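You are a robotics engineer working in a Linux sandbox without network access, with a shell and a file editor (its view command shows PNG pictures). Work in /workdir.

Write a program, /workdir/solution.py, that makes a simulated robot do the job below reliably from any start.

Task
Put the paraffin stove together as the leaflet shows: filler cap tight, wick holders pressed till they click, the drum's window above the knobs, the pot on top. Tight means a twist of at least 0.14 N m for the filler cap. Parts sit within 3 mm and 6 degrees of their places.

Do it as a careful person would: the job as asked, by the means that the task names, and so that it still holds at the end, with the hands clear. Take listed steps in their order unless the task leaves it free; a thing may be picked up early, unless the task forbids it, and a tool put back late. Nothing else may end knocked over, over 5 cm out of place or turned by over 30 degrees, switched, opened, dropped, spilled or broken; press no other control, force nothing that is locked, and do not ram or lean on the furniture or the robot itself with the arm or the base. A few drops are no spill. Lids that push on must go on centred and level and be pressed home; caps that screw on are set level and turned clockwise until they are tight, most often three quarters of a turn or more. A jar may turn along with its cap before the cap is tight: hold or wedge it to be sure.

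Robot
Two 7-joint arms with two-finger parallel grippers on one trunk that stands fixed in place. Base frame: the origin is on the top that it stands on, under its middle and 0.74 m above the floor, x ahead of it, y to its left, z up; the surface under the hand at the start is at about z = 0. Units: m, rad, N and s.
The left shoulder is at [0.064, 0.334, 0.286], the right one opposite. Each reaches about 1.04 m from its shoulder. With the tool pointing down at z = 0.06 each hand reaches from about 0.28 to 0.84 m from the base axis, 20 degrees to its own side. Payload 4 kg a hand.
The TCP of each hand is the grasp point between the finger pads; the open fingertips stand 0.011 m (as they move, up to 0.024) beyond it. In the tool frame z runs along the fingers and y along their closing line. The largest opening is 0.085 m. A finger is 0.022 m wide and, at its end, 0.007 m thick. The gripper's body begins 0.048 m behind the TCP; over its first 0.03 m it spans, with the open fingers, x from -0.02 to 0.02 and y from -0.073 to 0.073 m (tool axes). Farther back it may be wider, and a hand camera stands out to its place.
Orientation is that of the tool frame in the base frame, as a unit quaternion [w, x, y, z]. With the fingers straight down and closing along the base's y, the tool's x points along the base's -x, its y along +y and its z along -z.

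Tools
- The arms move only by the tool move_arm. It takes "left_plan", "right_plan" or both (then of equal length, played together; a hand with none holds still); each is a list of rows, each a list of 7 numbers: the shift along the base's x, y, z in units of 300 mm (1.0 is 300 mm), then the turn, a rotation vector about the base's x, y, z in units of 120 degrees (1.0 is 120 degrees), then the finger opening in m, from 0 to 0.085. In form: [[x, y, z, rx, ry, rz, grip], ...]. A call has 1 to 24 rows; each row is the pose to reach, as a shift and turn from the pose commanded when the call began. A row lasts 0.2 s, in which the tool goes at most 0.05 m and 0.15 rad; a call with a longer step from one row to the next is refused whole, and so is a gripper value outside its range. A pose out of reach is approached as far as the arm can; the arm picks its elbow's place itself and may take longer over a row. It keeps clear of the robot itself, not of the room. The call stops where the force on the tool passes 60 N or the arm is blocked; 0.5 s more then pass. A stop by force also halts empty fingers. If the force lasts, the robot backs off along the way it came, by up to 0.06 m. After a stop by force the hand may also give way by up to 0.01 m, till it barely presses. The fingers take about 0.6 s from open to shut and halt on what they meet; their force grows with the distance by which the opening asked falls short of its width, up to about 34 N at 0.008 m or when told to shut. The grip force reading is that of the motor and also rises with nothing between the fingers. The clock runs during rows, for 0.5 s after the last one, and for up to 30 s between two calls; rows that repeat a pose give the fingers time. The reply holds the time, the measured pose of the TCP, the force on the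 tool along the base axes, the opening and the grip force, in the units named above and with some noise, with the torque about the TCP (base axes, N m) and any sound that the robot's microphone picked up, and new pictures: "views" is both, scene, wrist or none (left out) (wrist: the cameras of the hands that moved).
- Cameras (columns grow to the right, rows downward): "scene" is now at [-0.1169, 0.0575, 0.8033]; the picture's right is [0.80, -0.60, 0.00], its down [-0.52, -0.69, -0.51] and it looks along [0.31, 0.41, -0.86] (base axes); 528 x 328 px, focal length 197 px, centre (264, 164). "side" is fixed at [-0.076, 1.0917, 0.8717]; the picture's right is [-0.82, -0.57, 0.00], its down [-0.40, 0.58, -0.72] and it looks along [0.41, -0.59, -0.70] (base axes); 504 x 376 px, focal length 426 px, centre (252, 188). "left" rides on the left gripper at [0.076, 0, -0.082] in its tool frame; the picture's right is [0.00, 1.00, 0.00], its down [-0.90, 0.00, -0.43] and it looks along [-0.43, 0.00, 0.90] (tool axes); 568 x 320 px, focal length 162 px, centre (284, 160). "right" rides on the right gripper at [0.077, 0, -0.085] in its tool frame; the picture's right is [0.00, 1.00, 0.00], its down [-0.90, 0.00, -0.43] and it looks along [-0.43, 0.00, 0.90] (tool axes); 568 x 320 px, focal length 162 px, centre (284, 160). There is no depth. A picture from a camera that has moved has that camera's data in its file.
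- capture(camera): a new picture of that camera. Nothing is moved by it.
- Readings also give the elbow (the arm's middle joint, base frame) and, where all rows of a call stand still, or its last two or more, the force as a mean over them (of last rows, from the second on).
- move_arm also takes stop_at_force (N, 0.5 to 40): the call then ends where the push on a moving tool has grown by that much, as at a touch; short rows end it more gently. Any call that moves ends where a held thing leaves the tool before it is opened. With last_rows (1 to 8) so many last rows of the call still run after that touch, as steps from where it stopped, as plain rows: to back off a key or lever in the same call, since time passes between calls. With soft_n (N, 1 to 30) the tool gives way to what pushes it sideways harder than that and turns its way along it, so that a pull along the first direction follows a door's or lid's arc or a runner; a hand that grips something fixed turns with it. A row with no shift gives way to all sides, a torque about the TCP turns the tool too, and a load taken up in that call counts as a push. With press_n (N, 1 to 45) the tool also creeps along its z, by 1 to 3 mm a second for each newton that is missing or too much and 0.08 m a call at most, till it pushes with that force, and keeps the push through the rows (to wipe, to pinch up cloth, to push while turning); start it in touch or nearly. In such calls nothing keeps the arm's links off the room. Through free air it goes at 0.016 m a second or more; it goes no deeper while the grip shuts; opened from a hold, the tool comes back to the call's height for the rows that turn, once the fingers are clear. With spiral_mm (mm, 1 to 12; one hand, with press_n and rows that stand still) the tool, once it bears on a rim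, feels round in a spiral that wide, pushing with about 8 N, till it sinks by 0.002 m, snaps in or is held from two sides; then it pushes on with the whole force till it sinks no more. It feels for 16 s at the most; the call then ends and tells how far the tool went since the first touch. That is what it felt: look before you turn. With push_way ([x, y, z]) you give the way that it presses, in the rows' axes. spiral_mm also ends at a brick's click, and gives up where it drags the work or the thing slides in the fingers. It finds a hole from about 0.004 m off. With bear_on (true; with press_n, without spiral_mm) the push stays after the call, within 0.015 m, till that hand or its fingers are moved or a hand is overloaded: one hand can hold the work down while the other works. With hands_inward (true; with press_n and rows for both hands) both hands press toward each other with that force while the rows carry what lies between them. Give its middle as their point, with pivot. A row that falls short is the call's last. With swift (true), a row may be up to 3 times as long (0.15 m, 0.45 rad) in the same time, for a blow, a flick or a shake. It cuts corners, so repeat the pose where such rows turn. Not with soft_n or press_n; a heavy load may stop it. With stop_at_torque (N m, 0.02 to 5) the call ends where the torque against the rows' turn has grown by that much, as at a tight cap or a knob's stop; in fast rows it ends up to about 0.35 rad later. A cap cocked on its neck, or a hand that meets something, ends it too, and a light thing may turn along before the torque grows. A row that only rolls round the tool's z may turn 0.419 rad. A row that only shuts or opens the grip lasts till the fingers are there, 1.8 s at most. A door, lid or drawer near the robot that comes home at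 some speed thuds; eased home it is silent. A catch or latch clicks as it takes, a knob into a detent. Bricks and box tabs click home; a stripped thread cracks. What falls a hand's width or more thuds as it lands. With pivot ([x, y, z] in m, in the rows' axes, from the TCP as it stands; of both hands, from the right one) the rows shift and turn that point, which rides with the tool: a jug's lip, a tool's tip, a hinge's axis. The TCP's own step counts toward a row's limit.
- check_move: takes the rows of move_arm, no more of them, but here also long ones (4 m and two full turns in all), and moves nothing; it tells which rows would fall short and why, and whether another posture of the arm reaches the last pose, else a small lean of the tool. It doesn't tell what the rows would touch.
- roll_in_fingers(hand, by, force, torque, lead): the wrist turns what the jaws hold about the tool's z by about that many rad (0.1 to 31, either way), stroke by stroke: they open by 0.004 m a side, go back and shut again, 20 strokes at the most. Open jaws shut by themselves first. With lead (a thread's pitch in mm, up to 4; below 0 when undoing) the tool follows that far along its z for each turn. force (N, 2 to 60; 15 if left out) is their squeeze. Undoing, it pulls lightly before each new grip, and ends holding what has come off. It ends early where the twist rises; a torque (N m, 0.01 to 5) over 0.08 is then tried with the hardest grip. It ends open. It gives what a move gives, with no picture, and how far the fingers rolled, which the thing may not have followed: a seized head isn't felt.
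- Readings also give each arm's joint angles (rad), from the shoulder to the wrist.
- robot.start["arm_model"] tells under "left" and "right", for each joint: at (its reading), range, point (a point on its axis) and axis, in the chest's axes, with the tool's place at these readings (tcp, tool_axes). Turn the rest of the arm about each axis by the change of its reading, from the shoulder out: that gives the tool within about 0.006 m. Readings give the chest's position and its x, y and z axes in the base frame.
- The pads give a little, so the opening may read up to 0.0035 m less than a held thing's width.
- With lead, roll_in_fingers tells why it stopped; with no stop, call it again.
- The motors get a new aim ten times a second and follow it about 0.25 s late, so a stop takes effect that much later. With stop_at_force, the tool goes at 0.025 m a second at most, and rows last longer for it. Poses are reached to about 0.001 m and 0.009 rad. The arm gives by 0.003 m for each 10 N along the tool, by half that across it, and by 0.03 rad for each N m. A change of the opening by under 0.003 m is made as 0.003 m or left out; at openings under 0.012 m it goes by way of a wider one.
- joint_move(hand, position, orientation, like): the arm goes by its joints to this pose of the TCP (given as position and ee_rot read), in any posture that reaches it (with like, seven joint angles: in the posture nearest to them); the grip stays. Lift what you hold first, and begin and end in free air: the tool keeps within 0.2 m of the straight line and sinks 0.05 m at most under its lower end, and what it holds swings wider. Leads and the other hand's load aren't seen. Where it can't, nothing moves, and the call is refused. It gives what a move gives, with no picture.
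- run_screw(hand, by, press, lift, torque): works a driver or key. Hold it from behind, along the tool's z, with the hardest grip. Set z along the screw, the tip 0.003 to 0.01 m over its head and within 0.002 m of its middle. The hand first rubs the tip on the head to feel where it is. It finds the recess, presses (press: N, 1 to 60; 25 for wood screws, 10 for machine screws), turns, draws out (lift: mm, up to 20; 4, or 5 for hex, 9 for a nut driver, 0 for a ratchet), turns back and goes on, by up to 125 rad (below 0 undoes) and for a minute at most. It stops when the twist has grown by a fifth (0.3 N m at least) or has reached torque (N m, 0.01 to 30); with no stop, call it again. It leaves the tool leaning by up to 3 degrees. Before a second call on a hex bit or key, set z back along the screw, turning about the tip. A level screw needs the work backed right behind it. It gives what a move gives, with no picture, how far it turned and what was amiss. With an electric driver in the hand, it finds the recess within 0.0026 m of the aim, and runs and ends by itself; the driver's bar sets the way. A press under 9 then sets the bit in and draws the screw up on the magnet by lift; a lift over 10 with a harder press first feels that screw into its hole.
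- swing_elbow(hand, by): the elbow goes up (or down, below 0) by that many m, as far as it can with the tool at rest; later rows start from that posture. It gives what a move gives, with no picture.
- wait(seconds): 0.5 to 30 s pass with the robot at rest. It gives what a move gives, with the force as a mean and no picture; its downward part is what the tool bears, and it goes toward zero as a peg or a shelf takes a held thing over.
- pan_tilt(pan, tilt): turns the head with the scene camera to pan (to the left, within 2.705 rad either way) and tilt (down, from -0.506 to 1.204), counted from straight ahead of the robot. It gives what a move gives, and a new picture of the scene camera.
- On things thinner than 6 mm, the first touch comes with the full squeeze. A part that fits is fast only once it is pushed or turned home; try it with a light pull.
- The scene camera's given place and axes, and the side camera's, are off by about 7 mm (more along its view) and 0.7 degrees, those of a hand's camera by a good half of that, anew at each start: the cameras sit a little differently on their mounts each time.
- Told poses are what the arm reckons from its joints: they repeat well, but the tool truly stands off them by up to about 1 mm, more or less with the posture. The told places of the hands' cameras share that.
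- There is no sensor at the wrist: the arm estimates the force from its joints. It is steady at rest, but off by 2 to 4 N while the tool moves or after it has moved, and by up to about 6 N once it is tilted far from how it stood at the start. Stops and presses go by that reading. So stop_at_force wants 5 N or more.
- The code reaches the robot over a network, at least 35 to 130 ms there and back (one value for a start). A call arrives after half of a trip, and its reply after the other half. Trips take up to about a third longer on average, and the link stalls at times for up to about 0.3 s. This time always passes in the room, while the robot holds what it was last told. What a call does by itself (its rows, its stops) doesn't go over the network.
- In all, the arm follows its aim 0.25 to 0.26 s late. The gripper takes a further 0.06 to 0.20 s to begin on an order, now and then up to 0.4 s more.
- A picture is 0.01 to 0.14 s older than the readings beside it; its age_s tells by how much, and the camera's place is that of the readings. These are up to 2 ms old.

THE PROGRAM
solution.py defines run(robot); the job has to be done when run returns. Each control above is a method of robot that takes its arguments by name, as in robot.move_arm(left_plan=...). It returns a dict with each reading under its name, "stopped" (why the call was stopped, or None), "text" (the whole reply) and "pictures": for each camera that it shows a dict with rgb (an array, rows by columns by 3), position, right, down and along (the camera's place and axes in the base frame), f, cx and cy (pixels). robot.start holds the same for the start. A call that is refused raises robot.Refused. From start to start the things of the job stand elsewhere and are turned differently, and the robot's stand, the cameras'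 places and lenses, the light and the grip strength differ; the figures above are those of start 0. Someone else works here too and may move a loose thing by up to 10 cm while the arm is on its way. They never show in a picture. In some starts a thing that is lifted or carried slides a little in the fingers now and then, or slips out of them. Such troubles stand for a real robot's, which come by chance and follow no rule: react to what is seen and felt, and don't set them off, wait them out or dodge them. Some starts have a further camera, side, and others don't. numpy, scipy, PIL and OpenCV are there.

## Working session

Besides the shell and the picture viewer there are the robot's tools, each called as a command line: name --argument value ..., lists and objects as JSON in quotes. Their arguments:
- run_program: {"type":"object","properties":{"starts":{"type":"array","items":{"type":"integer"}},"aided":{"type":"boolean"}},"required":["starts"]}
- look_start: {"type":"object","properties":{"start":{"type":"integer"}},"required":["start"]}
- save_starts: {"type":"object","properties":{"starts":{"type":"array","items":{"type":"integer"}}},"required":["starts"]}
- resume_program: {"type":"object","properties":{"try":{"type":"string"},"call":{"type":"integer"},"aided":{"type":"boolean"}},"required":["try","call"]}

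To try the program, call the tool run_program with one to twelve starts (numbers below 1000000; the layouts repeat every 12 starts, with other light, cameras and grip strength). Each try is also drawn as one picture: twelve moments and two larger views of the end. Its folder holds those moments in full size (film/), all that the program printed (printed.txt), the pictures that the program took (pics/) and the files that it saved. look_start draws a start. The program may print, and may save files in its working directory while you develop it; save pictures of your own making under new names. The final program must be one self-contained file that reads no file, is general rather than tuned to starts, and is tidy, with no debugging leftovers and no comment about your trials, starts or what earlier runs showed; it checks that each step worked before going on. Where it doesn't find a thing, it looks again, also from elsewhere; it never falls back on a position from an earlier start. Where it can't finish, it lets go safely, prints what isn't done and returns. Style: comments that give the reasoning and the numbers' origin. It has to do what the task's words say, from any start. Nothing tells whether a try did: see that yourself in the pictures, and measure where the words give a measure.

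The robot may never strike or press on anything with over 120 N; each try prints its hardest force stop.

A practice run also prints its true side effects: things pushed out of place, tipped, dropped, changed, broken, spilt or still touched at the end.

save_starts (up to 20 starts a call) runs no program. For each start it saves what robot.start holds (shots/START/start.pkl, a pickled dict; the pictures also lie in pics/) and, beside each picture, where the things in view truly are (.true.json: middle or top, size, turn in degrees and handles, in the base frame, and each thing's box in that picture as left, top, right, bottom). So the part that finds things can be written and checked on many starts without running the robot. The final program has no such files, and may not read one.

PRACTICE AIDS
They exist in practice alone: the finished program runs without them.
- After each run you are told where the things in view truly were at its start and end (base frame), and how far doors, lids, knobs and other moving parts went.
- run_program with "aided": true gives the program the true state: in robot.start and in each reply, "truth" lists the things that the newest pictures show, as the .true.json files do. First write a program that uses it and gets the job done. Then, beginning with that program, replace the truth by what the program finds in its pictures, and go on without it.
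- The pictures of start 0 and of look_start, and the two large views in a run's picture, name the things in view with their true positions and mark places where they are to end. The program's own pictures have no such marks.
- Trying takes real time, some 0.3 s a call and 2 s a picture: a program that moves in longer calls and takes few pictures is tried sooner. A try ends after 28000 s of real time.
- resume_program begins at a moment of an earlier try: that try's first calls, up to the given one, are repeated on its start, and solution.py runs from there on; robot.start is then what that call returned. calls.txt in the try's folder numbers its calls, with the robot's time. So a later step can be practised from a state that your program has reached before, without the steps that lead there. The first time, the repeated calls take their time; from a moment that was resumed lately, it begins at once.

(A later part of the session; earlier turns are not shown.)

```bash
cd /workdir && cat src/b_arm.py
```

```text
# ---------------------------------------------------------------- arms

UPPER_ARM, FOREARM, HAND = 0.421, 0.3145, 0.3095      # from robot.start["arm_model"]
OPEN = 0.085
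YAWS = rad(np.arange(0, 360, 10))


def facing(yaw, lean):
    """The tool pointing down, camera toward -x, leant about its closing line, then turned.

    A lean below zero lifts the camera over what the fingers hold.
    """
    return upright((0, 0, 0), yaw) @ pose(turn=(0, np.pi - lean, 0))


def raised(T, height):
    T = np.array(T)
    T[..., 2, 3] += height
    return T


def turned_by(axes, *angles):
    """Rotation matrices for arrays of angles about the moving axes."""
    return Rotation.from_euler(axes, np.reshape(angles, (len(axes), -1)).T).as_matrix().reshape(np.shape(angles[0]) + (3, 3))


def eased(length):
    """Shares of a way of so many full rows, with a soft start and end so that a load is not jerked."""
    n = int(np.ceil(length))
    steps = np.array([0.35, 0.7] + [1.0] * (n - 2) + [0.7, 0.35] if length > 0.6 else [1.0])
    return np.cumsum(steps) / steps.sum()


def line(a, b, step=0.04):
    """Poses on the straight way from a to b, within a row's limits of 0.05 m and 0.15 rad."""
    shift, turn = b[:3, 3] - a[:3, 3], turn_of(b @ inv(a))
    return [pose(a[:3, 3] + t * shift, t * turn) @ pose(turn=turn_of(a))
            for t in eased(max(norm(shift) / step, norm(turn) / 0.12))]


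def hand_points(gap):
    """Points over the fingers, the palm, the camera and the wrist, in the tool frame."""
    camera = [((0.035, -0.03, -0.125), (0.105, 0.03, -0.066))]
    points = []
    for low, high in np.vstack([finger_boxes(gap), camera]):
        box = grid(*[np.linspace(a, b, 2 + int((b - a) / 0.018)) for a, b in zip(low, high)])
        points.append(box[((box == low) | (box == high))[:, :2].any(1) | (box[:, 2] == high[2])])
    ring = 0.047 * radial(np.arange(10) * np.pi / 5)
    return np.vstack(points + [ring - z * UP for z in np.linspace(0.13, HAND + 0.04, 7)])


def body_points(thing):
    """Points round a thing's foot, middle and top, in its own frame."""
    ring = thing.shape.radius * radial(np.arange(16) * np.pi / 8)
    return np.vstack([k * ring + z * thing.shape.height * UP for k, z in ((0.5, 0), (1, 0), (1, 0.5), (1, 1))])


class Hand:
    """One arm: its readings, its camera's mount, a model of its reach and its moves."""

    def __init__(self, robot, name):
        start = robot.start
        self.robot, self.name = robot, name
        self.side = 1 if name == "right" else -1
        self.mirror = np.where(np.arange(7) % 2, 1, self.side)      # the left arm's odd joints count the other way
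        self.shoulder = np.add(start["arm_model"][name]["point"][1], start["chest position"])
        self.read(start)
        self.mount = inv(self.pose) @ told_pose(start["pictures"][name])
        self.calibrated = False
        self.order, self.held = OPEN, None      # the opening last asked for; the thing in the fingers
        # It waits out to its own side, over everything on the table.
        azimuth = -self.side * rad(60)
        self.parking = pose(self.shoulder * [1, 1, 0] + 0.45 * radial(azimuth) + 0.36 * UP) @ facing(azimuth + np.pi, 0)

    def read(self, reply):
        w, x, y, z = reply[self.name + "_ee_rot"]
        self.pose = pose(reply[self.name + "_position"], Rotation.from_quat([x, y, z, w]).as_rotvec())
        self.gap, self.torque = reply[self.name + "_finger_gap"], reply[self.name + "_ft_torque"][2]
        self.joints, self.elbow = np.array(reply[self.name + "_joint angles"]), reply[self.name + "_elbow"]
        self.reply = reply

    def call(self, tool, **arguments):
        try:
            return getattr(self.robot, tool)(**arguments)
        except self.robot.Refused as refusal:
            raise Trouble(f"{tool} was refused: {refusal}") from refusal

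    def view(self):
        return View(self.call("capture", camera=self.name)["pictures"][self.name], self)

    def posture(self, T):
        """The elbow, the wrist and the joint angles for tool poses, with the elbow as high as it goes."""
        wrist = T[..., :3, 3] - HAND * T[..., :3, 2]
        v = wrist - self.shoulder
        reach, azimuth = norm(v, axis=-1), np.arctan2(v[..., 1], v[..., 0])
        stoop = np.arccos(v[..., 2] / reach) - np.arccos(
            np.clip((UPPER_ARM ** 2 + reach ** 2 - FOREARM ** 2) / (2 * UPPER_ARM * reach), -1, 1))
        upper = UPPER_ARM * turned_by("ZY", azimuth, stoop)[..., 2]
        dip = np.arctan2(((v - upper) * radial(azimuth)).sum(-1), (v - upper)[..., 2])
        R = np.swapaxes(turned_by("ZY", azimuth, dip), -1, -2) @ T[..., :3, :3]     # the tool on the forearm
        roll, twist = np.arctan2(R[..., 1, 2], R[..., 0, 2]), np.arctan2(R[..., 2, 1], R[..., 2, 0])
        joints = [azimuth, stoop, 0 * stoop, (dip - stoop) % (2 * np.pi), -roll, np.arccos(np.clip(R[..., 2, 2], -1, 1)), twist]
        return self.shoulder + upper, wrist, np.stack(joints, -1) * self.mirror

    def forward(self, joints):
        """The tool poses for joint angles of that posture."""
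        azimuth, stoop, _, flex, roll, bend, twist = (joints * self.mirror).T
        upper, forearm = turned_by("ZY", azimuth, stoop), turned_by("ZY", azimuth, stoop + flex)
        T = np.tile(np.eye(4), (len(joints), 1, 1))
        T[:, :3, :3] = forearm @ turned_by("ZYZ", -roll, bend, np.pi - twist)
        T[:, :3, 3] = self.shoulder + UPPER_ARM * upper[..., 2] + FOREARM * forearm[..., 2] + HAND * T[:, :3, 2]
        return T

    def sweep(self, a, b, hump):
        """Rows from pose a to b at an even rate in all joints, which keeps within their limits; the middle may be raised."""
        ends = self.posture(np.array([a, b]))[2]
        ends[0, 6] = self.side * self.twist() + wrap(ends[0, 6] - self.side * self.twist())

        def poses(t):
            return raised(self.forward(ends[0] + t[:, None] * (ends[1] - ends[0])), hump * np.sin(np.pi * t))

        t = np.linspace(0, 1, 41)
        fine = poses(t)
        turns = Rotation.from_matrix((fine[1:] @ inv(fine[:-1]))[:, :3, :3]).magnitude()
        rows = np.r_[0, np.cumsum(np.maximum(norm(np.diff(fine[:, :3, 3], axis=0), axis=1) / 0.04, turns / 0.12))]
        return poses(np.interp(eased(rows[-1]) * rows[-1], rows, t))

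    def twist(self, T=None):
        """The wrist's twist, 0 with the camera outward, for tool poses; or now, as the last joint stands."""
        if T is not None:
            return self.side * self.posture(T)[2][..., 6]
        joint = self.side * self.joints[6]
        return joint + wrap(self.twist(self.pose) - joint)

    def strain(self, T):
        """How near tool poses come to the arm's limits: 0 at ease, about 9 at the last usable pose.

        The wrist can be 0.244 to 0.735 m from the shoulder, bend by 2.04 and twist by 3.05 rad.
        If it gets straight, or bends far to the side, it may flip over.
        """
        _, wrist, joints = self.posture(T)
        reach, (roll, bend, twist) = norm(wrist - self.shoulder, axis=-1), joints[..., 4:].T
        excess = [(reach - 0.69) / 0.01, (0.285 - reach) / 0.01, (bend - 1.65) / 0.1, (0.3 - bend) / 0.08,
                  (np.abs(roll) - 1.0) / 0.17, (np.abs(twist) - 2.0) / 0.25]
        return (np.maximum(excess, 0) ** 2).sum(0) + 0.05 * twist ** 2

    def raise_elbow(self):
        """Rows let the elbow drift aside; near the shoulder that would wind the first joint up to its end."""
        if self.posture(self.pose)[0][2] - self.elbow[2] > 0.005:
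            before = self.joints  #DEV
            self.read(self.call("swing_elbow", hand=self.name, by=0.4))
            log("swing", np.round(before, 1), np.round(self.joints, 1), np.round(self.posture(self.pose)[2], 1), quiet=True)  #DEV

    def wound_up(self):
        """Whether the joints are so far off the planned posture that they will not come back by themselves."""
        return np.abs(wrap(self.joints - self.posture(self.pose)[2])).max() > 1.4

    def unwind(self):
        """Rises, and goes by the joints to the planned posture at the parking place, or just higher up."""
        log("UNWIND", np.round(self.joints, 1), np.round(self.posture(self.pose)[2], 1))  #DEV
        self.move(line(self.pose, raised(self.pose, np.clip(0.4 - self.pose[2, 3], 0, 0.25))))
        for goal in (self.parking, raised(self.pose, 0.05)):
            x, y, z, w = Rotation.from_matrix(goal[:3, :3]).as_quat()
            if self.wound_up() and self.pose[2, 3] > 0.2:       # the tool may sink by 0.05 m on that way
                with suppress(Trouble):
                    self.read(self.call("joint_move", hand=self.name, position=goal[:3, 3].tolist(),
                                        orientation=[w, x, y, z], like=self.posture(goal)[2].tolist()))
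        log("  now", np.round(self.joints, 1), np.round(self.posture(self.pose)[2], 1))  #DEV

    def rows(self, poses):
        return [[*((T[:3, 3] - self.pose[:3, 3]) / 0.3).tolist(),
                 *(turn_of(T @ inv(self.pose)) / rad(120)).tolist(), float(self.order)] for T in poses]

    def reaches(self, T):
        reply = self.call("check_move", **{self.name + "_plan": self.rows([T])})
        return self.name + " hand would fall short" not in reply

    def move(self, poses, gap=None, rest=1, **options):
        """Goes through the poses; returns why it was stopped, if it was.  Notices a lost load."""
        self.order = self.order if gap is None else gap
        poses = list(poses)
        while poses:
            turns = np.cumsum([norm(turn_of(b @ inv(a))) for a, b in zip([self.pose] + poses, poses)])
            n = max(1, min(24 - rest, int(np.sum(turns < 2.2))))      # in longer turns the elbow drifts too far
            chunk, poses = poses[:n], poses[n:]
            self.read(self.call("move_arm", **{self.name + "_plan": self.rows(chunk + chunk[-1:] * rest)}, **options))
            log_move(self, chunk[-1], options)  #DEV
            if self.held and self.gap < 0.5 * GRIPS[self.held.kind].width:
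                part, self.held = self.held, None
                part.attach(None)
                part.pose = upright(part.place * [1, 1, 0], yaw_of(part.pose))
                raise Trouble(f"the {part.kind} slipped out of the fingers")
            if self.reply["stopped"] or poses and norm(self.pose[:3, 3] - chunk[-1][:3, 3]) > 0.008:
                return self.reply["stopped"] or "the arm fell short"
            if poses:
                self.raise_elbow()
        return None

    def grip(self, gap):
        self.move([self.pose], gap, rest=0)

    def shift(self, goal, gap=None, step=0.04):
        """Goes straight to a pose.  A second go takes out what friction, or a press before, left over."""
        self.move(line(self.pose, goal, step), gap)
        if 0.0007 < norm(self.pose[:3, 3] - goal[:3, 3]) < 0.02:
            self.move([goal])
        if norm(self.pose[:3, 3] - goal[:3, 3]) > 0.008:
            raise Trouble(f"the {self.name} hand did not get where it was sent")

    def lower(self, goal):
        """Goes gently toward a pose till it touches; returns the height left.

        The force reading wanders by up to 6 N in motion, so a touch is 12 N.
        """
        self.move(line(self.pose, goal, 0.005), stop_at_force=12)
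        return self.pose[2, 3] - goal[2, 3]


# ---------------------------------------------------------------- planning

class Room:
    """The things, what else stands on the table, and what poses and ways cost among them."""

    CELL, CORNER, SIZE = 0.01, np.array([-0.5, -1.2, 0.0]), (181, 241, 41)
    TALLEST = 0.30      # what is not seen to be free counts as a little taller than the leaflet

    def __init__(self, hands):
        self.hands, self.things, self.failures = hands, [], []
        self.heights = np.full(self.SIZE[:2], self.TALLEST)
        self.cells = grid(*map(np.arange, self.SIZE[:2]), [0]).reshape(*self.SIZE[:2], 3) * self.CELL + self.CORNER
        self.carve([])

    def carve(self, views):
        """Lowers the height map wherever a picture shows table or tray behind it."""
        for view in views:
            ground = np.maximum(view.colour("table"), view.colour("tray"))
            ground = cv2.morphologyEx(ground, cv2.MORPH_CLOSE, np.ones((3, 3)))
            # Small patches are drawings on the leaflet; the erosion allows for the camera's error.
            _, labels, stats, _ = cv2.connectedComponentsWithStats(cv2.erode(ground, np.ones((5, 5))).astype(np.uint8))
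            ground = ((labels > 0) & (stats[labels, cv2.CC_STAT_AREA] > 2500)).astype(np.float32)
            for z in np.arange(0, self.TALLEST, 0.02):
                free = sample(ground, view.project(self.cells + z * UP)) > 0.5
                self.heights[free] = np.minimum(self.heights[free], z)
        for thing in self.things:       # these have their own models, and will move
            if thing.parent is None:
                at_foot = apply(inv(thing.pose), self.cells + (thing.place[2] + 0.004) * UP)
                self.heights[(thing.shape.distance(at_foot) < 0.05) | (norm(at_foot, axis=-1) < 0.07)] = 0
        solid = np.arange(self.SIZE[2]) * self.CELL < self.heights[..., None] - 0.015
        self.gaps = distance_transform_edt(~solid).astype(np.float32) * self.CELL - self.CELL

    def posts(self, hand, parked):
        """The robot's own parts that this hand must keep off, as (end, end, radius)."""
        posts = [(np.zeros(3), 0.9 * UP, 0.04)]
        for h in self.hands:
            posts.append((h.shoulder * [1, 1, 0], h.shoulder, 0.055))
            if h is not hand:
                T = h.parking if parked else h.pose
                elbow, wrist = h.posture(T)[:2]
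                posts += [(h.shoulder, elbow, 0.08), (elbow, wrist, 0.08), (wrist, T[:3, 3], 0.12)]
        return posts

    def clearance(self, hand, poses, own, skip=None, parked=True):
        """For each tool pose, the least distance of its points `own` from anything but `skip`."""
        points = np.einsum("nij,pj->npi", poses[:, :3, :3], own) + poses[:, None, :3, 3]
        index = np.clip(np.round((points - self.CORNER) / self.CELL).astype(int), 0, np.array(self.SIZE) - 1)
        gaps = np.minimum(self.gaps[index[..., 0], index[..., 1], index[..., 2]], points[..., 2] - 0.002)
        for thing in self.things:
            if thing is not skip and not isinstance(thing.parent, Hand):
                local = apply(inv(thing.pose), points)
                near = norm(local - thing.shape.height / 2 * UP, axis=-1) < thing.shape.radius + 0.08
                gaps[near] = np.minimum(gaps[near], thing.shape.distance(local[near]))
        elbow, wrist = hand.posture(poses)[:2]
        forearm = elbow[:, None] + np.linspace(0, 1, 5)[:, None] * (wrist - elbow)[:, None]
        least = gaps.min(1)
        for a, b, radius in self.posts(hand, parked):
            for some, girth in ((points[:, ::2], 0.0), (forearm, 0.045)):
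                t = np.clip((some - a) @ (b - a) / ((b - a) @ (b - a)), 0, 1)
                least = np.minimum(least, norm(some - a - t[..., None] * (b - a), axis=-1).min(1) - radius - girth)
        return least

    def cost(self, hand, poses, gap, lift=0.0, want=0.012, skip=None):
        """What tool poses cost that are reached from `lift` above; over about 12 they are no good."""
        flat = poses.reshape(-1, 4, 4)
        cost = np.maximum(hand.strain(flat), hand.strain(raised(flat, lift)))
        for name, T in self.failures:       # what failed is tried again only for want of anything else
            alike = (norm(flat[:, :3, 3] - T[:3, 3], axis=1) < 0.03) & (norm(flat - T, axis=(1, 2)) < 0.5)
            cost += 4 * alike * (name == hand.name)
        usable = cost < 25
        if usable.any():
            gaps = self.clearance(hand, flat[usable], hand_points(gap), skip)
            cost[usable] += (3.5 * np.maximum(1 - gaps / want, 0)) ** 2 + 30 * (gaps < 0)
        return np.where(usable, cost, cost + 100).reshape(poses.shape[:-2])

    def route(self, hand, goal, gap):
        """Poses to the goal: up, across and down, as low as is safe."""
        start, own = hand.pose, hand_points(gap)
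        if hand.held:
            own = np.vstack([own, apply(hand.held.local, body_points(hand.held))])
        ends, best = np.array([start, goal]), None
        for cruise in (0, 0.15, 0.175, 0.20, 0.24, 0.28, 0.32, 0.36, 0.41):
            first, last = (raised(T, max(cruise - T[2, 3], 0)) for T in ends)
            climb = first[2, 3] - start[2, 3] + last[2, 3] - goal[2, 3]
            for hump in (0, 0.05, 0.12):
                cost = 6 * climb + 14 * hump
                if cruise and not climb or best and best[0] < cost:
                    continue
                poses = np.vstack([[first], hand.sweep(first, last, hump)[:-1], [last]])
                cost += max(hand.strain(poses).max() - hand.strain(ends).max(), 0)
                least = self.clearance(hand, poses, own, parked=False).min()
                cost += (3.5 * max(1 - least / 0.03, 0)) ** 2 + 50 * (least < 0.003)
                # A long way had better pass over drum and pot (0.116 m), wherever someone may have put them.
                lowest = (poses[:, 2, :3] @ own.T + poses[:, 2, 3:]).min()
                cost += 2 * (norm((start - goal)[:2, 3]) > 0.12 and lowest < 0.125)
                if best is None or cost < best[0]:
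                    legs = [line(a, b) if norm(a - b) > 1e-6 else [] for a, b in ((start, first), (last, goal))]
                    best = cost, legs[0] + list(poses[1:]) + legs[1]
                    info = cruise, hump, round(float(least), 3), round(float(hand.strain(poses).max()), 1), len(best[1])  #DEV
        log("route", hand.name, round(float(best[0]), 1), info, quiet=best[0] < 4)  #DEV
        if best[0] > 50:
            raise Trouble(f"there is no free way for the {hand.name} hand")
        return best[1]

    def go(self, hand, goal, gap=None):
        """Takes the hand to a pose in free air, and leaves the arm in the planned posture."""
        hand.raise_elbow()
        for _ in range(2):
            if hand.wound_up():
                hand.unwind()
            stopped = hand.move(self.route(hand, goal, hand.gap if gap is None else max(gap, hand.gap)), gap)
            hand.raise_elbow()
            if not hand.wound_up():
                break
        if stopped or norm(hand.pose[:3, 3] - goal[:3, 3]) > 0.01 or norm(turn_of(hand.pose @ inv(goal))) > 0.08:
            self.failures.append((hand.name, goal))
            raise Trouble(f"the {hand.name} hand did not get where it was sent ({stopped or 'it fell short'})")

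    def lookout(self, hand, target, distance, way=-UP, twist=None):
        """The cost and the tool pose from which the camera best sees a target along a way."""
        poses = np.array([facing(yaw, lean) for lean in rad(np.arange(-50, 41, 10)) for yaw in YAWS])
        # The target is to lie 19 degrees above the picture's middle, clear of the fingers.
        ray = poses[:, :3, :3] @ hand.mount[:3, :3] @ [0, -0.33, 0.944]
        poses[:, :3, 3] = target - distance * ray - poses[:, :3, :3] @ hand.mount[:3, 3]
        cost = self.cost(hand, poses, OPEN, want=0.035)
        cost += 100 * (cost > 10) + (np.arccos(np.clip(ray @ way, -1, 1)) / 0.3) ** 2
        turned = hand.twist(poses) - (hand.twist() if twist is None else twist)
        cost += (0.1 if twist is None else 1.0) * turned ** 2
        return cost.min(), poses[cost.argmin()]
```

```bash
cd /workdir && cat src/c_job.py
```

```text
# ---------------------------------------------------------------- the job

class Grip:
    """How a part is taken and seated.

    The grasp point lies `height` over its foot, `aside` of its axis and `lead` beyond the TCP.
    The fingers read `width` on it and come with `opening`.  Its foot meets what it goes on
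    at the height `entry` over the table, and is home at `seat`.
    """

    def __init__(self, height, lead, width, opening, entry, seat, aside=0.0):
        self.height, self.lead, self.width, self.opening = height, lead, width, opening
        self.entry, self.seat, self.aside = entry, seat, aside

    def poses(self, leans):
        """Tool poses in the part's frame, by (side and lean, yaw), and each row's lean."""
        rows = [(side, lean) for side in {self.aside, -self.aside} for lean in rad(leans)]
        return np.array([[pose(self.height * UP) @ facing(yaw, lean) @ pose((0, side, -self.lead)) for yaw in YAWS]
                         for side, lean in rows]), np.array(rows)[:, 1]


GRIPS = {
    "wick holder": Grip(0.022, 0.011, 0.031, 0.055, 0.078, 0.050),
    "filler cap": Grip(0.013, 0.0175, 0.0324, 0.054, 0.072, 0.067),     # it then screws down by 0.005
    "flame cap": Grip(0.040, 0.006, 0.0404, 0.064, 0.086, 0.055),
    "drum": Grip(0.095, 0.010, 0.004, 0.030, 0.0605, 0.050, aside=0.068),       # pinched by its wall
    "grate": Grip(0.0155, 0.016, 0.0155, 0.033, 0.160, 0.151, aside=0.064),     # by its ring, between two spokes
    "pot": Grip(0.084, 0.010, 0.053, 0.085, 0.173, 0.173),
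}
SPINS = np.array([upright((0, 0, 0), yaw) for yaw in YAWS])
LEANS = [0, -10, -20, -30, -40, 10, 20]
HOVER = 0.065
PITCH, THREAD = 0.002 / (2 * np.pi), rad(890)      # the filler cap sinks so far per rad, and for so long
STEPS = ([("wick holder", tube) for tube in TUBES] + [("filler cap", NECK)] + [("flame cap", tube) for tube in TUBES]
         + [(kind, np.zeros(3)) for kind in ("drum", "grate", "pot")])
ONLY = None  #DEV


class Job:
    def __init__(self, robot):
        self.robot = robot
        self.hands = [Hand(robot, name) for name in ("left", "right")]
        self.room = Room(self.hands)
        self.things = self.room.things
        self.tank, self.hand, self.done, self.overviews = None, None, [], []
        self.trays, self.missing = [], [Thing(kind, np.eye(4)) for kind, _ in STEPS[::-1]]     # large parts first
        self.source = None      # where the part last taken from a tray stood
        self.screwed = 0.0      # how far the filler cap has been turned

    # ------------------------------------------------ looking

    def park(self, hand):
        if norm(hand.pose[:3, 3] - hand.parking[:3, 3]) > 0.02:
            self.room.go(hand, hand.parking, OPEN)

    def use(self, hand):
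        if self.hand not in (None, hand):
            self.park(self.hand)
        self.hand = hand
        if not hand.calibrated:
            self.calibrate(hand)

    def look(self, target, distance, **wishes):
        """A view of the target from the working hand, by the best pose that the arm gets to."""
        for _ in range(3):
            cost, T = self.room.lookout(self.hand, target, distance, **wishes)
            log("look", np.round(target, 3), distance, round(float(cost), 1), quiet=cost < 6)  #DEV
            if cost > 100:
                break
            try:
                self.room.go(self.hand, T, OPEN)
                return self.hand.view()
            except Trouble:
                self.room.failures += 3 * [(self.hand.name, T)]
        raise Trouble("the hand can't get to where it would see")

    def head_view(self, pan):
        return View(self.hands[0].call("pan_tilt", pan=float(pan), tilt=1.0)["pictures"]["scene"])

    def calibrate(self, hand):
        """Finds how the camera really sits on the hand; it is told only to about 0.01 m.

        The tank stands still while the hand turns and sinks over it, so only one
        mount makes all views agree.  If they can't agree, the tank was moved.
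        """
        tank, told = self.tank, hand.mount
        marks = np.vstack([0.06 * radial(rad([0, 90, 180, 270])), NECK, [[0, 0, 0.03]]]) + 0.05 * UP
        marks[-1, 2] = top = max(t.place[2] + t.shape.height for t in riders(tank, self.things))
        seen = []

        def misses(x):
            hand.mount, tank.pose = told @ pose(x[:3], x[3:6]), upright((x[6], x[7], 0), x[8])
            return np.hstack([(v.project(apply(tank.pose, marks)) - pixels).ravel() for v, pixels in seen] + [30 * x[:6]])

        for distance, twist in [(0.30, 0.0), (0.28, 1.7), (0.17, 1.7), (0.17, -1.7), (0.28, -1.7)] * 3:
            view = self.look(apply(tank.pose, np.array([0.025, 0, top - 0.02])), distance, twist=twist)
            if not find(tank, self.things, [view], tank.place, 0.2, sink=0.01):
                log("calibrate: tank not found"); show(view, [tank], self.things, "nocal")  #DEV
                continue
            fit(tank, self.things, [view], [0.004, 0.004, 0.01, 0.02, 0.02, 0.02])
            seen.append((view, view.project(apply(tank.pose, marks))))
            while True:
                result = least_squares(misses, np.r_[np.zeros(6), tank.place[:2], yaw_of(tank.pose)])
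                log("calibrate", len(seen), np.round(np.abs(result.fun).max(), 2), np.round(result.x, 4), quiet=np.abs(result.fun).max() < 1)  #DEV
                if np.abs(misses(result.x)).max() < 2.5 or len(seen) == 1:
                    break
                seen.pop(0)
            self.room.carve([view])
            if len(seen) == 5:
                views = [v for v, _ in seen]
                fit(tank, self.things, views, [0.004, 0.004, 0, 0, 0, 0.02], hand)
                log("mount", np.round(hand.mount[:3, 3], 4), round(support([tank], self.things, views), 2))  #DEV
                hand.calibrated = True
                self.overviews += views
                return
        raise Trouble("the tank does not show clearly, or does not stand still")

    def look_round(self, near=None):
        """Looks for the missing parts: on the trays, then at and round a place, then round the tank."""
        places = sorted(self.trays, key=lambda tray: 0 if near is None else norm(tray - near))
        if near is not None:
            places += [near, *(near + 0.2 * radial(rad([0, 120, 240, 60, 180, 300])))]
        for place in places + list(apply(self.tank.pose, 0.35 * radial(rad([0, 180, 60, 120, 240, 300])))):
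            if not self.missing:
                return
            try:
                views = [self.look(place, 0.3, twist=twist) for twist in (-0.9, 0.9)]
            except Trouble:
                continue
            absent = set()
            for part in list(self.missing):
                if part.kind not in absent and find(part, self.things + [part], views, place, 0.27):
                    self.missing.remove(part)
                    self.things.append(part)
                    log("found", part.kind, np.round(part.place, 3), round(support([part], self.things, views), 2), truth_error(part), quiet=truth_size(part) < 3)  #DEV
                else:
                    absent.add(part.kind)
            self.room.carve(views)

    def survey(self):
        """Finds the tank with the head, then the parts with a hand: on the trays, else round the tank."""
        views = [View(p, next((h for h in self.hands if h.name == name), None))
                 for name, p in self.robot.start["pictures"].items()]
        self.room.carve(views)
        for hand in self.hands:
            self.park(hand)
        views += [self.head_view(pan) for pan in (-0.7, 0.7)]
        if not len(colour_peaks("teal", 0.05, 0.18, views, 1)):
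            views += [self.head_view(pan) for pan in (1.5, 0, -1.5)]
        self.room.carve(views)
        for place in colour_peaks("teal", 0.05, 0.18, views, 3):
            self.tank = Thing("tank", upright(place * [1, 1, 0]))
            self.things[:] = [self.tank]
            try:
                self.use(min(self.hands, key=lambda h: self.room.lookout(h, place, 0.3)[0]
                             + norm(h.shoulder - place)))
                break
            except Trouble as trouble:
                print("At a teal patch:", trouble)
        else:
            raise Trouble("the tank was not found")
        self.trays = [spot for spot in colour_peaks("tray", 0.0, 0.28, views + self.overviews, 4)
                      if norm(spot - self.tank.place) < 0.7]
        log("trays", np.round(self.trays, 2)[:, :2].tolist())  #DEV
        self.look_round()
        show_map(self)  #DEV

    def track(self, thing, view):
        """Measures a standing thing anew, and whatever else the view shows to have been moved."""
        before = thing.pose  #DEV
        seen = follow(thing, self.things, [view])
        log("track" if seen else "LOST", thing.kind, np.round(thing.place, 3), "moved", np.round(1000 * (thing.place - before[:3, 3])[:2], 1), round(support(riders(thing, self.things), self.things, [view]), 2), truth_error(thing), quiet=seen and norm(thing.place - before[:3, 3]) < 0.002)  #DEV
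        show(view, [t for t in self.things if t is thing or t.parent is not None], self.things, thing.kind if seen else "lost")  #DEV
        for other in self.things:
            top = apply(other.pose, other.shape.height * UP + 0.02 * radial(rad([0, 120, 240])))
            if (other is not thing and other.parent is None and norm(view.eye - other.place) < 0.3
                    and view.shows(top, self.things).all() and not plausible(other, self.things, [view], 0.3)):
                before = other.pose
                if not (follow(other, self.things, [view]) and plausible(other, self.things, [view], 0.6)):
                    other.pose = before
                log("  other", other.kind, np.round(1000 * (other.place - before[:3, 3])[:2], 1), truth_error(other), quiet=norm(other.pose - before) < 1e-6)  #DEV
        return seen

    def seek(self, thing):
        """Looks for a thing that is not where it was."""
        place = thing.place * [1, 1, 0]
        if thing is not self.tank:
            if thing in self.things:
                self.things.remove(thing)
                self.missing.append(thing)
            self.look_round(place)
            if thing in self.things:
                return
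        else:
            for offset in [np.zeros(3), *(0.15 * radial(rad([0, 120, 240])))]:
                with suppress(Trouble):
                    if find(thing, self.things, [self.look(place + offset + 0.05 * UP, 0.3)], place, 0.2):
                        return
        raise Trouble(f"the {thing.kind} was not found")

    def find_window(self, drum, side):
        """Looks round the drum from a side on till its window shows, then squarely at that; returns the view.

        One view finds the window within about 40 degrees.  Where the arm can't get round, the window
        is supposed in the unseen part of the wall; it is looked at again on the stove.
        """
        views, found, sides = [], False, list(side + rad([0, 65, -65, 130, -130, 180]))
        while sides and len(views) < 8:
            side = sides.pop(0)
            target, way = drum.place + 0.07 * radial(side) + 0.06 * UP, unit(-radial(side) - 0.7 * UP)
            if views and self.room.lookout(self.hand, target, 0.17, way)[0] > 20:
                continue
            views.append(self.look(target, 0.17, way=way))
            if not self.track(drum.parent or drum, views[-1]):
                self.seek(drum.parent or drum)
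                sides.insert(0, side)
                continue
            again, found = found, read_window(drum, self.things, views[-1:])
            if not found:
                read_window(drum, self.things, views)
            show(views[-1], [drum], self.things, "window"); log("window", found, round(np.degrees(yaw_of(drum.pose)), 1), truth_error(drum))  #DEV
            if found:
                window = yaw_of(drum.pose) - np.pi / 2
                sides = [] if again or abs(wrap(window - side)) < rad(25) else [window]
        return views[-1] if found else None

    # ------------------------------------------------ taking

    def seat(self, kind, where):
        """The pose in which a part is home, centred on what it goes over."""
        local = pose(where + GRIPS[kind].seat * UP)
        under = {"flame cap": "wick holder", "grate": "drum", "pot": "grate"}.get(kind)
        for rider in self.done:
            if rider.kind == under and norm(rider.local[:2, 3] - where[:2]) < 0.01:
                # Nothing centres the pot: it goes midway between the grate's middle and the tank's.
                local[:2, 3] = rider.local[:2, 3] / (2 if kind == "pot" else 1)
        return self.tank.pose @ local

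    def plan(self, part, seat):
        """The cheapest (cost, hand, tool pose in the part's frame) to take a part and put it on its seat."""
        grip, period = GRIPS[part.kind], PERIOD.get(part.kind, rad(10))
        grasps, leans = grip.poses(LEANS)
        barred = 1e3 * (np.abs(wrap(YAWS[:, None] - YAWS, period)) > 0.01)      # the turn that the part may get
        if part.kind == "grate":
            barred += 1e3 * (np.abs(wrap(YAWS, period)) > 0.01)
        options = []
        for hand in self.hands:
            take, put = part.pose @ grasps, seat @ grasps
            cost = (self.room.cost(hand, take, grip.opening, HOVER)[:, :, None]
                    + self.room.cost(hand, put, grip.width + 0.012, HOVER + 0.02, skip=part)[:, None, :]
                    + 0.15 * np.abs(hand.twist(take)[:, :, None] - hand.twist(put)[:, None, :])
                    + (leans[:, None, None] / rad(18)) ** 2 + barred + 1.5 * (hand is not self.hand))
            row, yaw, _ = np.unravel_index(cost.argmin(), cost.shape)
            options.append((cost.min(), hand, grasps[row, yaw]))
            log("  plan", part.kind, hand.name, round(float(cost.min()), 1), "lean", round(np.degrees(leans[row])), "twist", np.round([hand.twist(take[row, yaw]), hand.twist(put[row, _])], 1), quiet=True)  #DEV
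        return min(options, key=lambda option: option[0])

    def approach(self, part, planner):
        """Brings open fingers round the part in stages, seeing at each that it still stands there.

        The planner gives (cost, hand, tool pose in the part's frame, ...); its last choice is returned.
        """
        grip, choice, stage = GRIPS[part.kind], None, 0
        for _ in range(16):
            if choice is None:
                choice = planner()
                cost, hand, grasp = choice[:3]
                log("plan", part.kind, hand.name, round(float(cost), 1), "lean", round(np.degrees(np.arccos(-grasp[2, 2]))), quiet=cost < 6)  #DEV
                if cost > 45:
                    raise Trouble(f"neither hand can get at the {part.kind}")
                self.use(hand)
                self.room.go(hand, raised(part.pose @ grasp, HOVER), grip.opening)
                stage, free = 0, hand.reaches(part.pose @ grasp)
< truncated lines 276-294 >
...           self.seek(base)
            elif not free and moved < 0.004:
                self.room.failures.append((hand.name, before @ grasp))
            if part.kind == "drum" and (moved > 0.012 or not seen):
                self.find_window(part, yaw_of(part.pose) - np.pi / 2)
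            if moved > 0.01 or crowded or not (seen and free):
                choice = None
            stage = 0
        raise Trouble(f"the fingers could not be brought round the {part.kind}")

    def shut_on(self, part):
        """Shuts the fingers, and backs off unless they read the part's width."""
        hand, grip = self.hand, GRIPS[part.kind]
        hand.grip(0.0)
        if abs(hand.gap - grip.width) > min(0.004, grip.width / 2):
            gap = hand.gap
            self.room.failures.append((hand.name, hand.pose))
            hand.grip(grip.opening)
            hand.shift(raised(hand.pose, HOVER))
            raise Trouble(f"the fingers shut to {gap:.4f} m, which is not the {part.kind}'s width")

    def take(self, part, where):
        if part.kind == "drum" and part.place[2] < 2 * TRAY_FLOOR:
            self.use(self.plan(part, self.seat(part.kind, where))[1])
            away = self.hand.shoulder - part.place
            self.find_window(part, np.arctan2(away[1], away[0]))
        _, hand, grasp = self.approach(part, lambda: self.plan(part, self.seat(part.kind, where)))
        self.shut_on(part)
        if part.place[2] < 2 * TRAY_FLOOR:
            self.source = part.pose
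        part.attach(hand)
        part.local[1, 3] = inv(grasp)[1, 3]     # the fingers have centred it between them
        hand.held = part
        hand.move(line(hand.pose, raised(hand.pose, HOVER), 0.025))

    # ------------------------------------------------ seating

    def aim(self, part, where):
        """Carries the held part to just over its seat; returns the tool pose at which it is home."""
        hand, grip = self.hand, GRIPS[part.kind]
        top = max(t.place[2] + t.shape.height for t in riders(self.tank, self.things))
        high = (grip.entry + 0.04 if part.kind == "filler cap" else top + 0.03) - grip.seat
        low = grip.entry + 0.006 - grip.seat
        turns = SPINS[::round(PERIOD.get(part.kind, YAWS[1]) / YAWS[1])]
        turn, height = None, high
        for _ in range(10):
            goals = self.seat(part.kind, where) @ turns @ inv(part.local)
            if turn is None:
                cost = (self.room.cost(hand, goals, grip.width + 0.012, high)
                        + 0.15 * np.abs(hand.twist(goals) - hand.twist()))
                turn = cost.argmin()
                log("put", round(float(cost.min()), 1), "twist", round(float(hand.twist(goals[turn])), 1), quiet=cost.min() < 6)  #DEV
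                if cost.min() > 30:
                    raise Trouble(f"the {part.kind} can't be seated as it is held")
                self.room.go(hand, raised(goals[turn], high))
            else:
                hand.shift(raised(goals[turn], height))
            view = hand.view()
            kept = part.local  #DEV
            follow_held(part, self.things, view, hand.pose @ pose(grip.lead * UP))
            log("hold", [round(float(s), 2) for s, _ in DEV["options"]], np.round(1000 * (part.local - kept)[:3, 3], 1), np.round(np.degrees(turn_of(part.local @ inv(kept))), 1), truth_error(part), truth_local(part), quiet=norm(part.local - kept) < 0.04 and norm((part.local - kept)[:3, 3]) < 0.002 and truth_size(part) < 2)  #DEV
            if not self.track(self.tank, view):
                hand.shift(raised(goals[turn], high + 0.08))
                if not self.track(self.tank, hand.view()):
                    raise Trouble("the tank is not where it was")
                turn, height = None, high
                continue
            goal = self.seat(part.kind, where) @ turns[turn] @ inv(part.local)
            change = norm(apply(goal, part.local[:3, 3]) - apply(goals[turn], part.local[:3, 3]))
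            if change > 0.004:      # something moved: rise, and wait till it stands still
                if height == low:
                    hand.shift(raised(hand.pose, high - low))
                turn, height = (None if change > 0.015 else turn), high
            elif height == high:
                height = low
                if not hand.reaches(goal):
                    self.room.failures.append((hand.name, goal))
                    turn, height = None, high
            else:
                if norm((goal - hand.pose)[:2, 3]) > 0.0006:
                    hand.shift(raised(goal, low))
                return goal
        raise Trouble(f"the {part.kind} could not be brought over its seat")

    def click_home(self):
        """Presses a held wick holder, harder each time, till it clicks; that takes a little over 20 N."""
        hand = self.hand
        for force in (28, 34, 42):
            hand.move([hand.pose], rest=14, press_n=force, push_way=[0, 0, -1])
            clicked = "snap" in str(hand.reply.get("heard"))
            if clicked:
                break
        hand.move([hand.pose], rest=4, press_n=4, push_way=[0, 0, -1])     # eases off, so that the arm won't spring
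        return clicked

    def put(self, part, where, feel):
        """Seats the held part and lets go; with `feel` it feels round for the way in if it meets a rim."""
        hand, grip = self.hand, GRIPS[part.kind]
        goal = self.aim(part, where)
        # A holder is in once it is 4 mm down its tube; the rest go all the way by themselves.
        allowed = grip.entry - grip.seat - 0.004 if part.kind == "wick holder" else 0.003
        left = hand.lower(raised(goal, -0.008)) - 0.008
        if left > allowed:
            left = hand.lower(raised(goal, -0.008)) - 0.008
        if left > allowed and feel and part.kind != "pot":
            hand.move([hand.pose], press_n=12, push_way=[0, 0, -1], spiral_mm=4)
            left = hand.pose[2, 3] - goal[2, 3]
        log("down", part.kind, "left %.1f" % (1000 * left), "off", np.round(1000 * (hand.pose - goal)[:2, 3], 1), quiet=(0.006 < left < 0.012 if part.kind == "wick holder" else abs(left) < 0.0015))  #DEV
        clicked = part.kind != "wick holder" or left <= allowed and self.click_home()
        if left > allowed or not clicked:
            hand.shift(raised(hand.pose, grip.entry - grip.seat + 0.02))
            raise Trouble(f"the {part.kind} did not go home")
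        self.let_go()
        part.pose = upright([*part.place[:2], grip.seat], yaw_of(part.pose))
        part.attach(self.tank)

    def let_go(self):
        hand = self.hand
        part, hand.held = hand.held, None
        part.attach(None)
        hand.grip(min(GRIPS[part.kind].width + 0.016, OPEN))
        hand.shift(raised(hand.pose, HOVER))

    def put_back(self):
        """Sets the held part down where it was taken from; if the hand can't get there, where it is."""
        hand, part = self.hand, self.hand.held
        goals = self.source @ SPINS @ inv(part.local)
        cost = self.room.cost(hand, goals, GRIPS[part.kind].opening, HOVER)
        with suppress(Trouble):
            self.room.go(hand, raised(goals[(cost + 0.15 * np.abs(hand.twist(goals) - hand.twist())).argmin()], HOVER))
        hand.lower(raised(hand.pose, -part.place[2] - 0.008))
        self.let_go()
        part.pose = upright([*part.place[:2], self.source[2, 3]], yaw_of(part.pose))

    def fault(self, part, where, view):
        """Measures a part on the stove; tells what is amiss unless it is within 3 mm and 4 degrees.

        The camera looks aslant, so a part that sits too high shows as standing aside.
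        """
        if view is None:
            return "the drum's window is not seen"
        self.track(self.tank, view)
        kept = part.local
        fit(part, self.things, [view], [0.002, 0.002, 0, 0, 0, 0.02 * (part.kind in PERIOD)])
        off = inv(self.seat(part.kind, where)) @ part.pose
        turned = abs(wrap(yaw_of(off), PERIOD[part.kind])) if part.kind in PERIOD else 0
        log("inspect", part.kind, np.round(1000 * off[:2, 3], 1), "turn %.1f" % np.degrees(turned), round(support([part], self.things, [view]), 2), truth_error(part), quiet=norm(off[:2, 3]) < 0.0018 and turned < 0.035 and truth_size(part) < 1.5)  #DEV
        show(view, riders(self.tank, self.things), self.things, "inspect")  #DEV
        if not plausible(part, self.things, [view], 0.35):
            part.local = kept
            return f"the {part.kind} is not seen on its seat"
        if norm(off[:2, 3]) > 0.003 or turned > rad(4):
            return f"the {part.kind} sits {1000 * norm(off[:2, 3]):.1f} mm and {np.degrees(turned):.0f} degrees off"
        return None

    def inspect(self, part, where):
        """Checks a seated part, in doubt by a second look; one that is amiss is left to be taken again."""
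        if part.kind == "drum":
            fault = self.fault(part, where, self.find_window(part, yaw_of(self.tank.pose) - np.pi / 2))
        else:
            fault = (self.fault(part, where, self.hand.view())
                     and self.fault(part, where, self.look(part.place + part.shape.height * UP, 0.15)))
        if fault and part.kind == "wick holder":    # it has clicked, so it is home and must not be pulled at
            part.local = pose(where + GRIPS[part.kind].seat * UP)
        elif fault:
            part.attach(None)
            raise Trouble(fault)

    def plan_stroke(self, cap):
        """The hand, its pose in the cap's frame and the clockwise turn of the best screwing stroke."""
        grasps, leans = GRIPS[cap.kind].poses(LEANS)
        options = []
        for hand in self.hands:
            cost = self.room.cost(hand, cap.pose @ grasps, 0.048, HOVER)
            for steps in (3, 6, 9, 12):
                worst = np.max([np.roll(cost, k, axis=1) for k in range(steps + 1)], axis=0)
                total = worst + (leans[:, None] / rad(15)) ** 2 + 24 / steps + 1.5 * (hand is not self.hand)
                row, yaw = np.unravel_index(total.argmin(), total.shape)
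                options.append((total.min(), hand, grasps[row, yaw], steps * YAWS[1]))
        return min(options, key=lambda option: option[0])

    def stroke(self, cap, grasp, sweep, **options):
        """Grips the filler cap, turns it clockwise, lets go and turns back.

        Returns whether the turn was stopped, and the twist that the cap bore at its end:
        the reading at rest less that with open fingers, which is mostly good to 0.1 N m.
        """
        hand, axis = self.hand, cap.pose
        hand.shift(axis @ grasp)
        self.shut_on(cap)
        stopped = hand.move([axis @ upright(-PITCH * a * UP, -a) @ grasp for a in sweep * eased(sweep / 0.12)], **options)
        angle, holding = -yaw_of(hand.pose @ inv(axis @ grasp)), hand.torque
        hand.grip(0.048)
        borne = holding - hand.torque
        self.screwed += angle
        cap.local = upright(NECK + (GRIPS[cap.kind].seat - PITCH * min(self.screwed, THREAD)) * UP)
        hand.move([axis @ upright((0, 0, 0), -a) @ grasp for a in angle * (1 - eased(angle / 0.12))])
        log("  turn", round(np.degrees(angle)), round(np.degrees(self.screwed)), bool(stopped), holding, round(borne, 2), truth_yaw(cap), truth_error(self.tank), quiet=not stopped and borne < 0.1)  #DEV
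        return stopped, borne

    def tighten(self, cap):
        """Screws the filler cap down till its thread is run in and it is measured to bear 0.2 N m.

        Long strokes end at a rise of the torque, but that reading wanders while the arm moves.
        So the proof is a short twist that is held; past about 0.4 N m the pads just slip.
        """
        cap.local = upright(NECK + cap.local[2, 3] * UP)
        _, hand, grasp, sweep = self.approach(cap, lambda: self.plan_stroke(cap))
        probe, jams = False, 0
        while self.screwed < THREAD + rad(400) and jams < 4:
            if probe:
                borne = self.stroke(cap, grasp, rad(20))[1]
                if borne >= 0.2 and self.screwed > THREAD + rad(10):
                    hand.shift(raised(hand.pose, HOVER))
                    return
                jams += borne >= 0.2
                probe = borne >= 0.1
            else:
                probe = self.stroke(cap, grasp, sweep, stop_at_torque=0.3)[0]
            probe = probe or self.screwed > THREAD - rad(10)
            before = cap.place
            if not self.track(self.tank, hand.view()) or norm(cap.place - before) > 0.004:
                hand.shift(raised(hand.pose, HOVER))
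                raise Trouble("the tank has moved")
        hand.shift(raised(hand.pose, HOVER))
        raise Trouble("the filler cap " + ("jams" if jams else "does not get tight"))

    # ------------------------------------------------ the whole

    def mount(self, kind, where):
        free = [t for t in self.things if t.kind == kind and t not in self.done]
        if free:
            part = min(free, key=lambda t: self.plan(t, self.seat(kind, where))[0])
        else:
            part = next(t for t in self.missing if t.kind == kind)
            part.pose = self.tank.pose
            self.seek(part)
        for attempt in range(6):
            try:
                if attempt and attempt % 2 == 0 and self.hand.held:     # a new hold may do better
                    self.put_back()
                if part.parent is None:
                    if attempt and part.place[2] < 2 * TRAY_FLOOR:
                        self.seek(part)
                    self.take(part, where)
                if part.parent is self.hand:
                    self.put(part, where, feel=attempt > 0)
                if kind != "filler cap" or not self.screwed:
                    self.inspect(part, where)
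                if kind == "filler cap":
                    self.tighten(part)
                self.done.append(part)
                self.room.failures.clear()
                return
            except Trouble as trouble:
                print(f"Trying again: {trouble}.")
                show(self.hand.view(), [part], self.things, "trouble"); log("TROUBLE", trouble, truth_error(part))  #DEV
        raise Trouble(f"the {kind} could not be put in place")

    def leave(self):
        """Sets down what is still held, and takes the hands clear."""
        for hand in self.hands:
            try:
                if hand.held:
                    self.put_back()
                self.park(hand)
            except Trouble as trouble:
                print(f"While taking the {hand.name} hand away: {trouble}.")


def run(robot):
    robot = Spy(robot)  #DEV
    job = Job(robot)
    try:
        job.survey()
        for kind, where in STEPS:
            if ONLY and kind not in ONLY: continue  #DEV
            job.mount(kind, where)
        print("The stove is together.")
    except Trouble as trouble:
        print(f"Stopped: {trouble}. Not done:", ", ".join(kind for kind, _ in STEPS[len(job.done):]))
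    job.leave()
    dev_end(job)  #DEV
```

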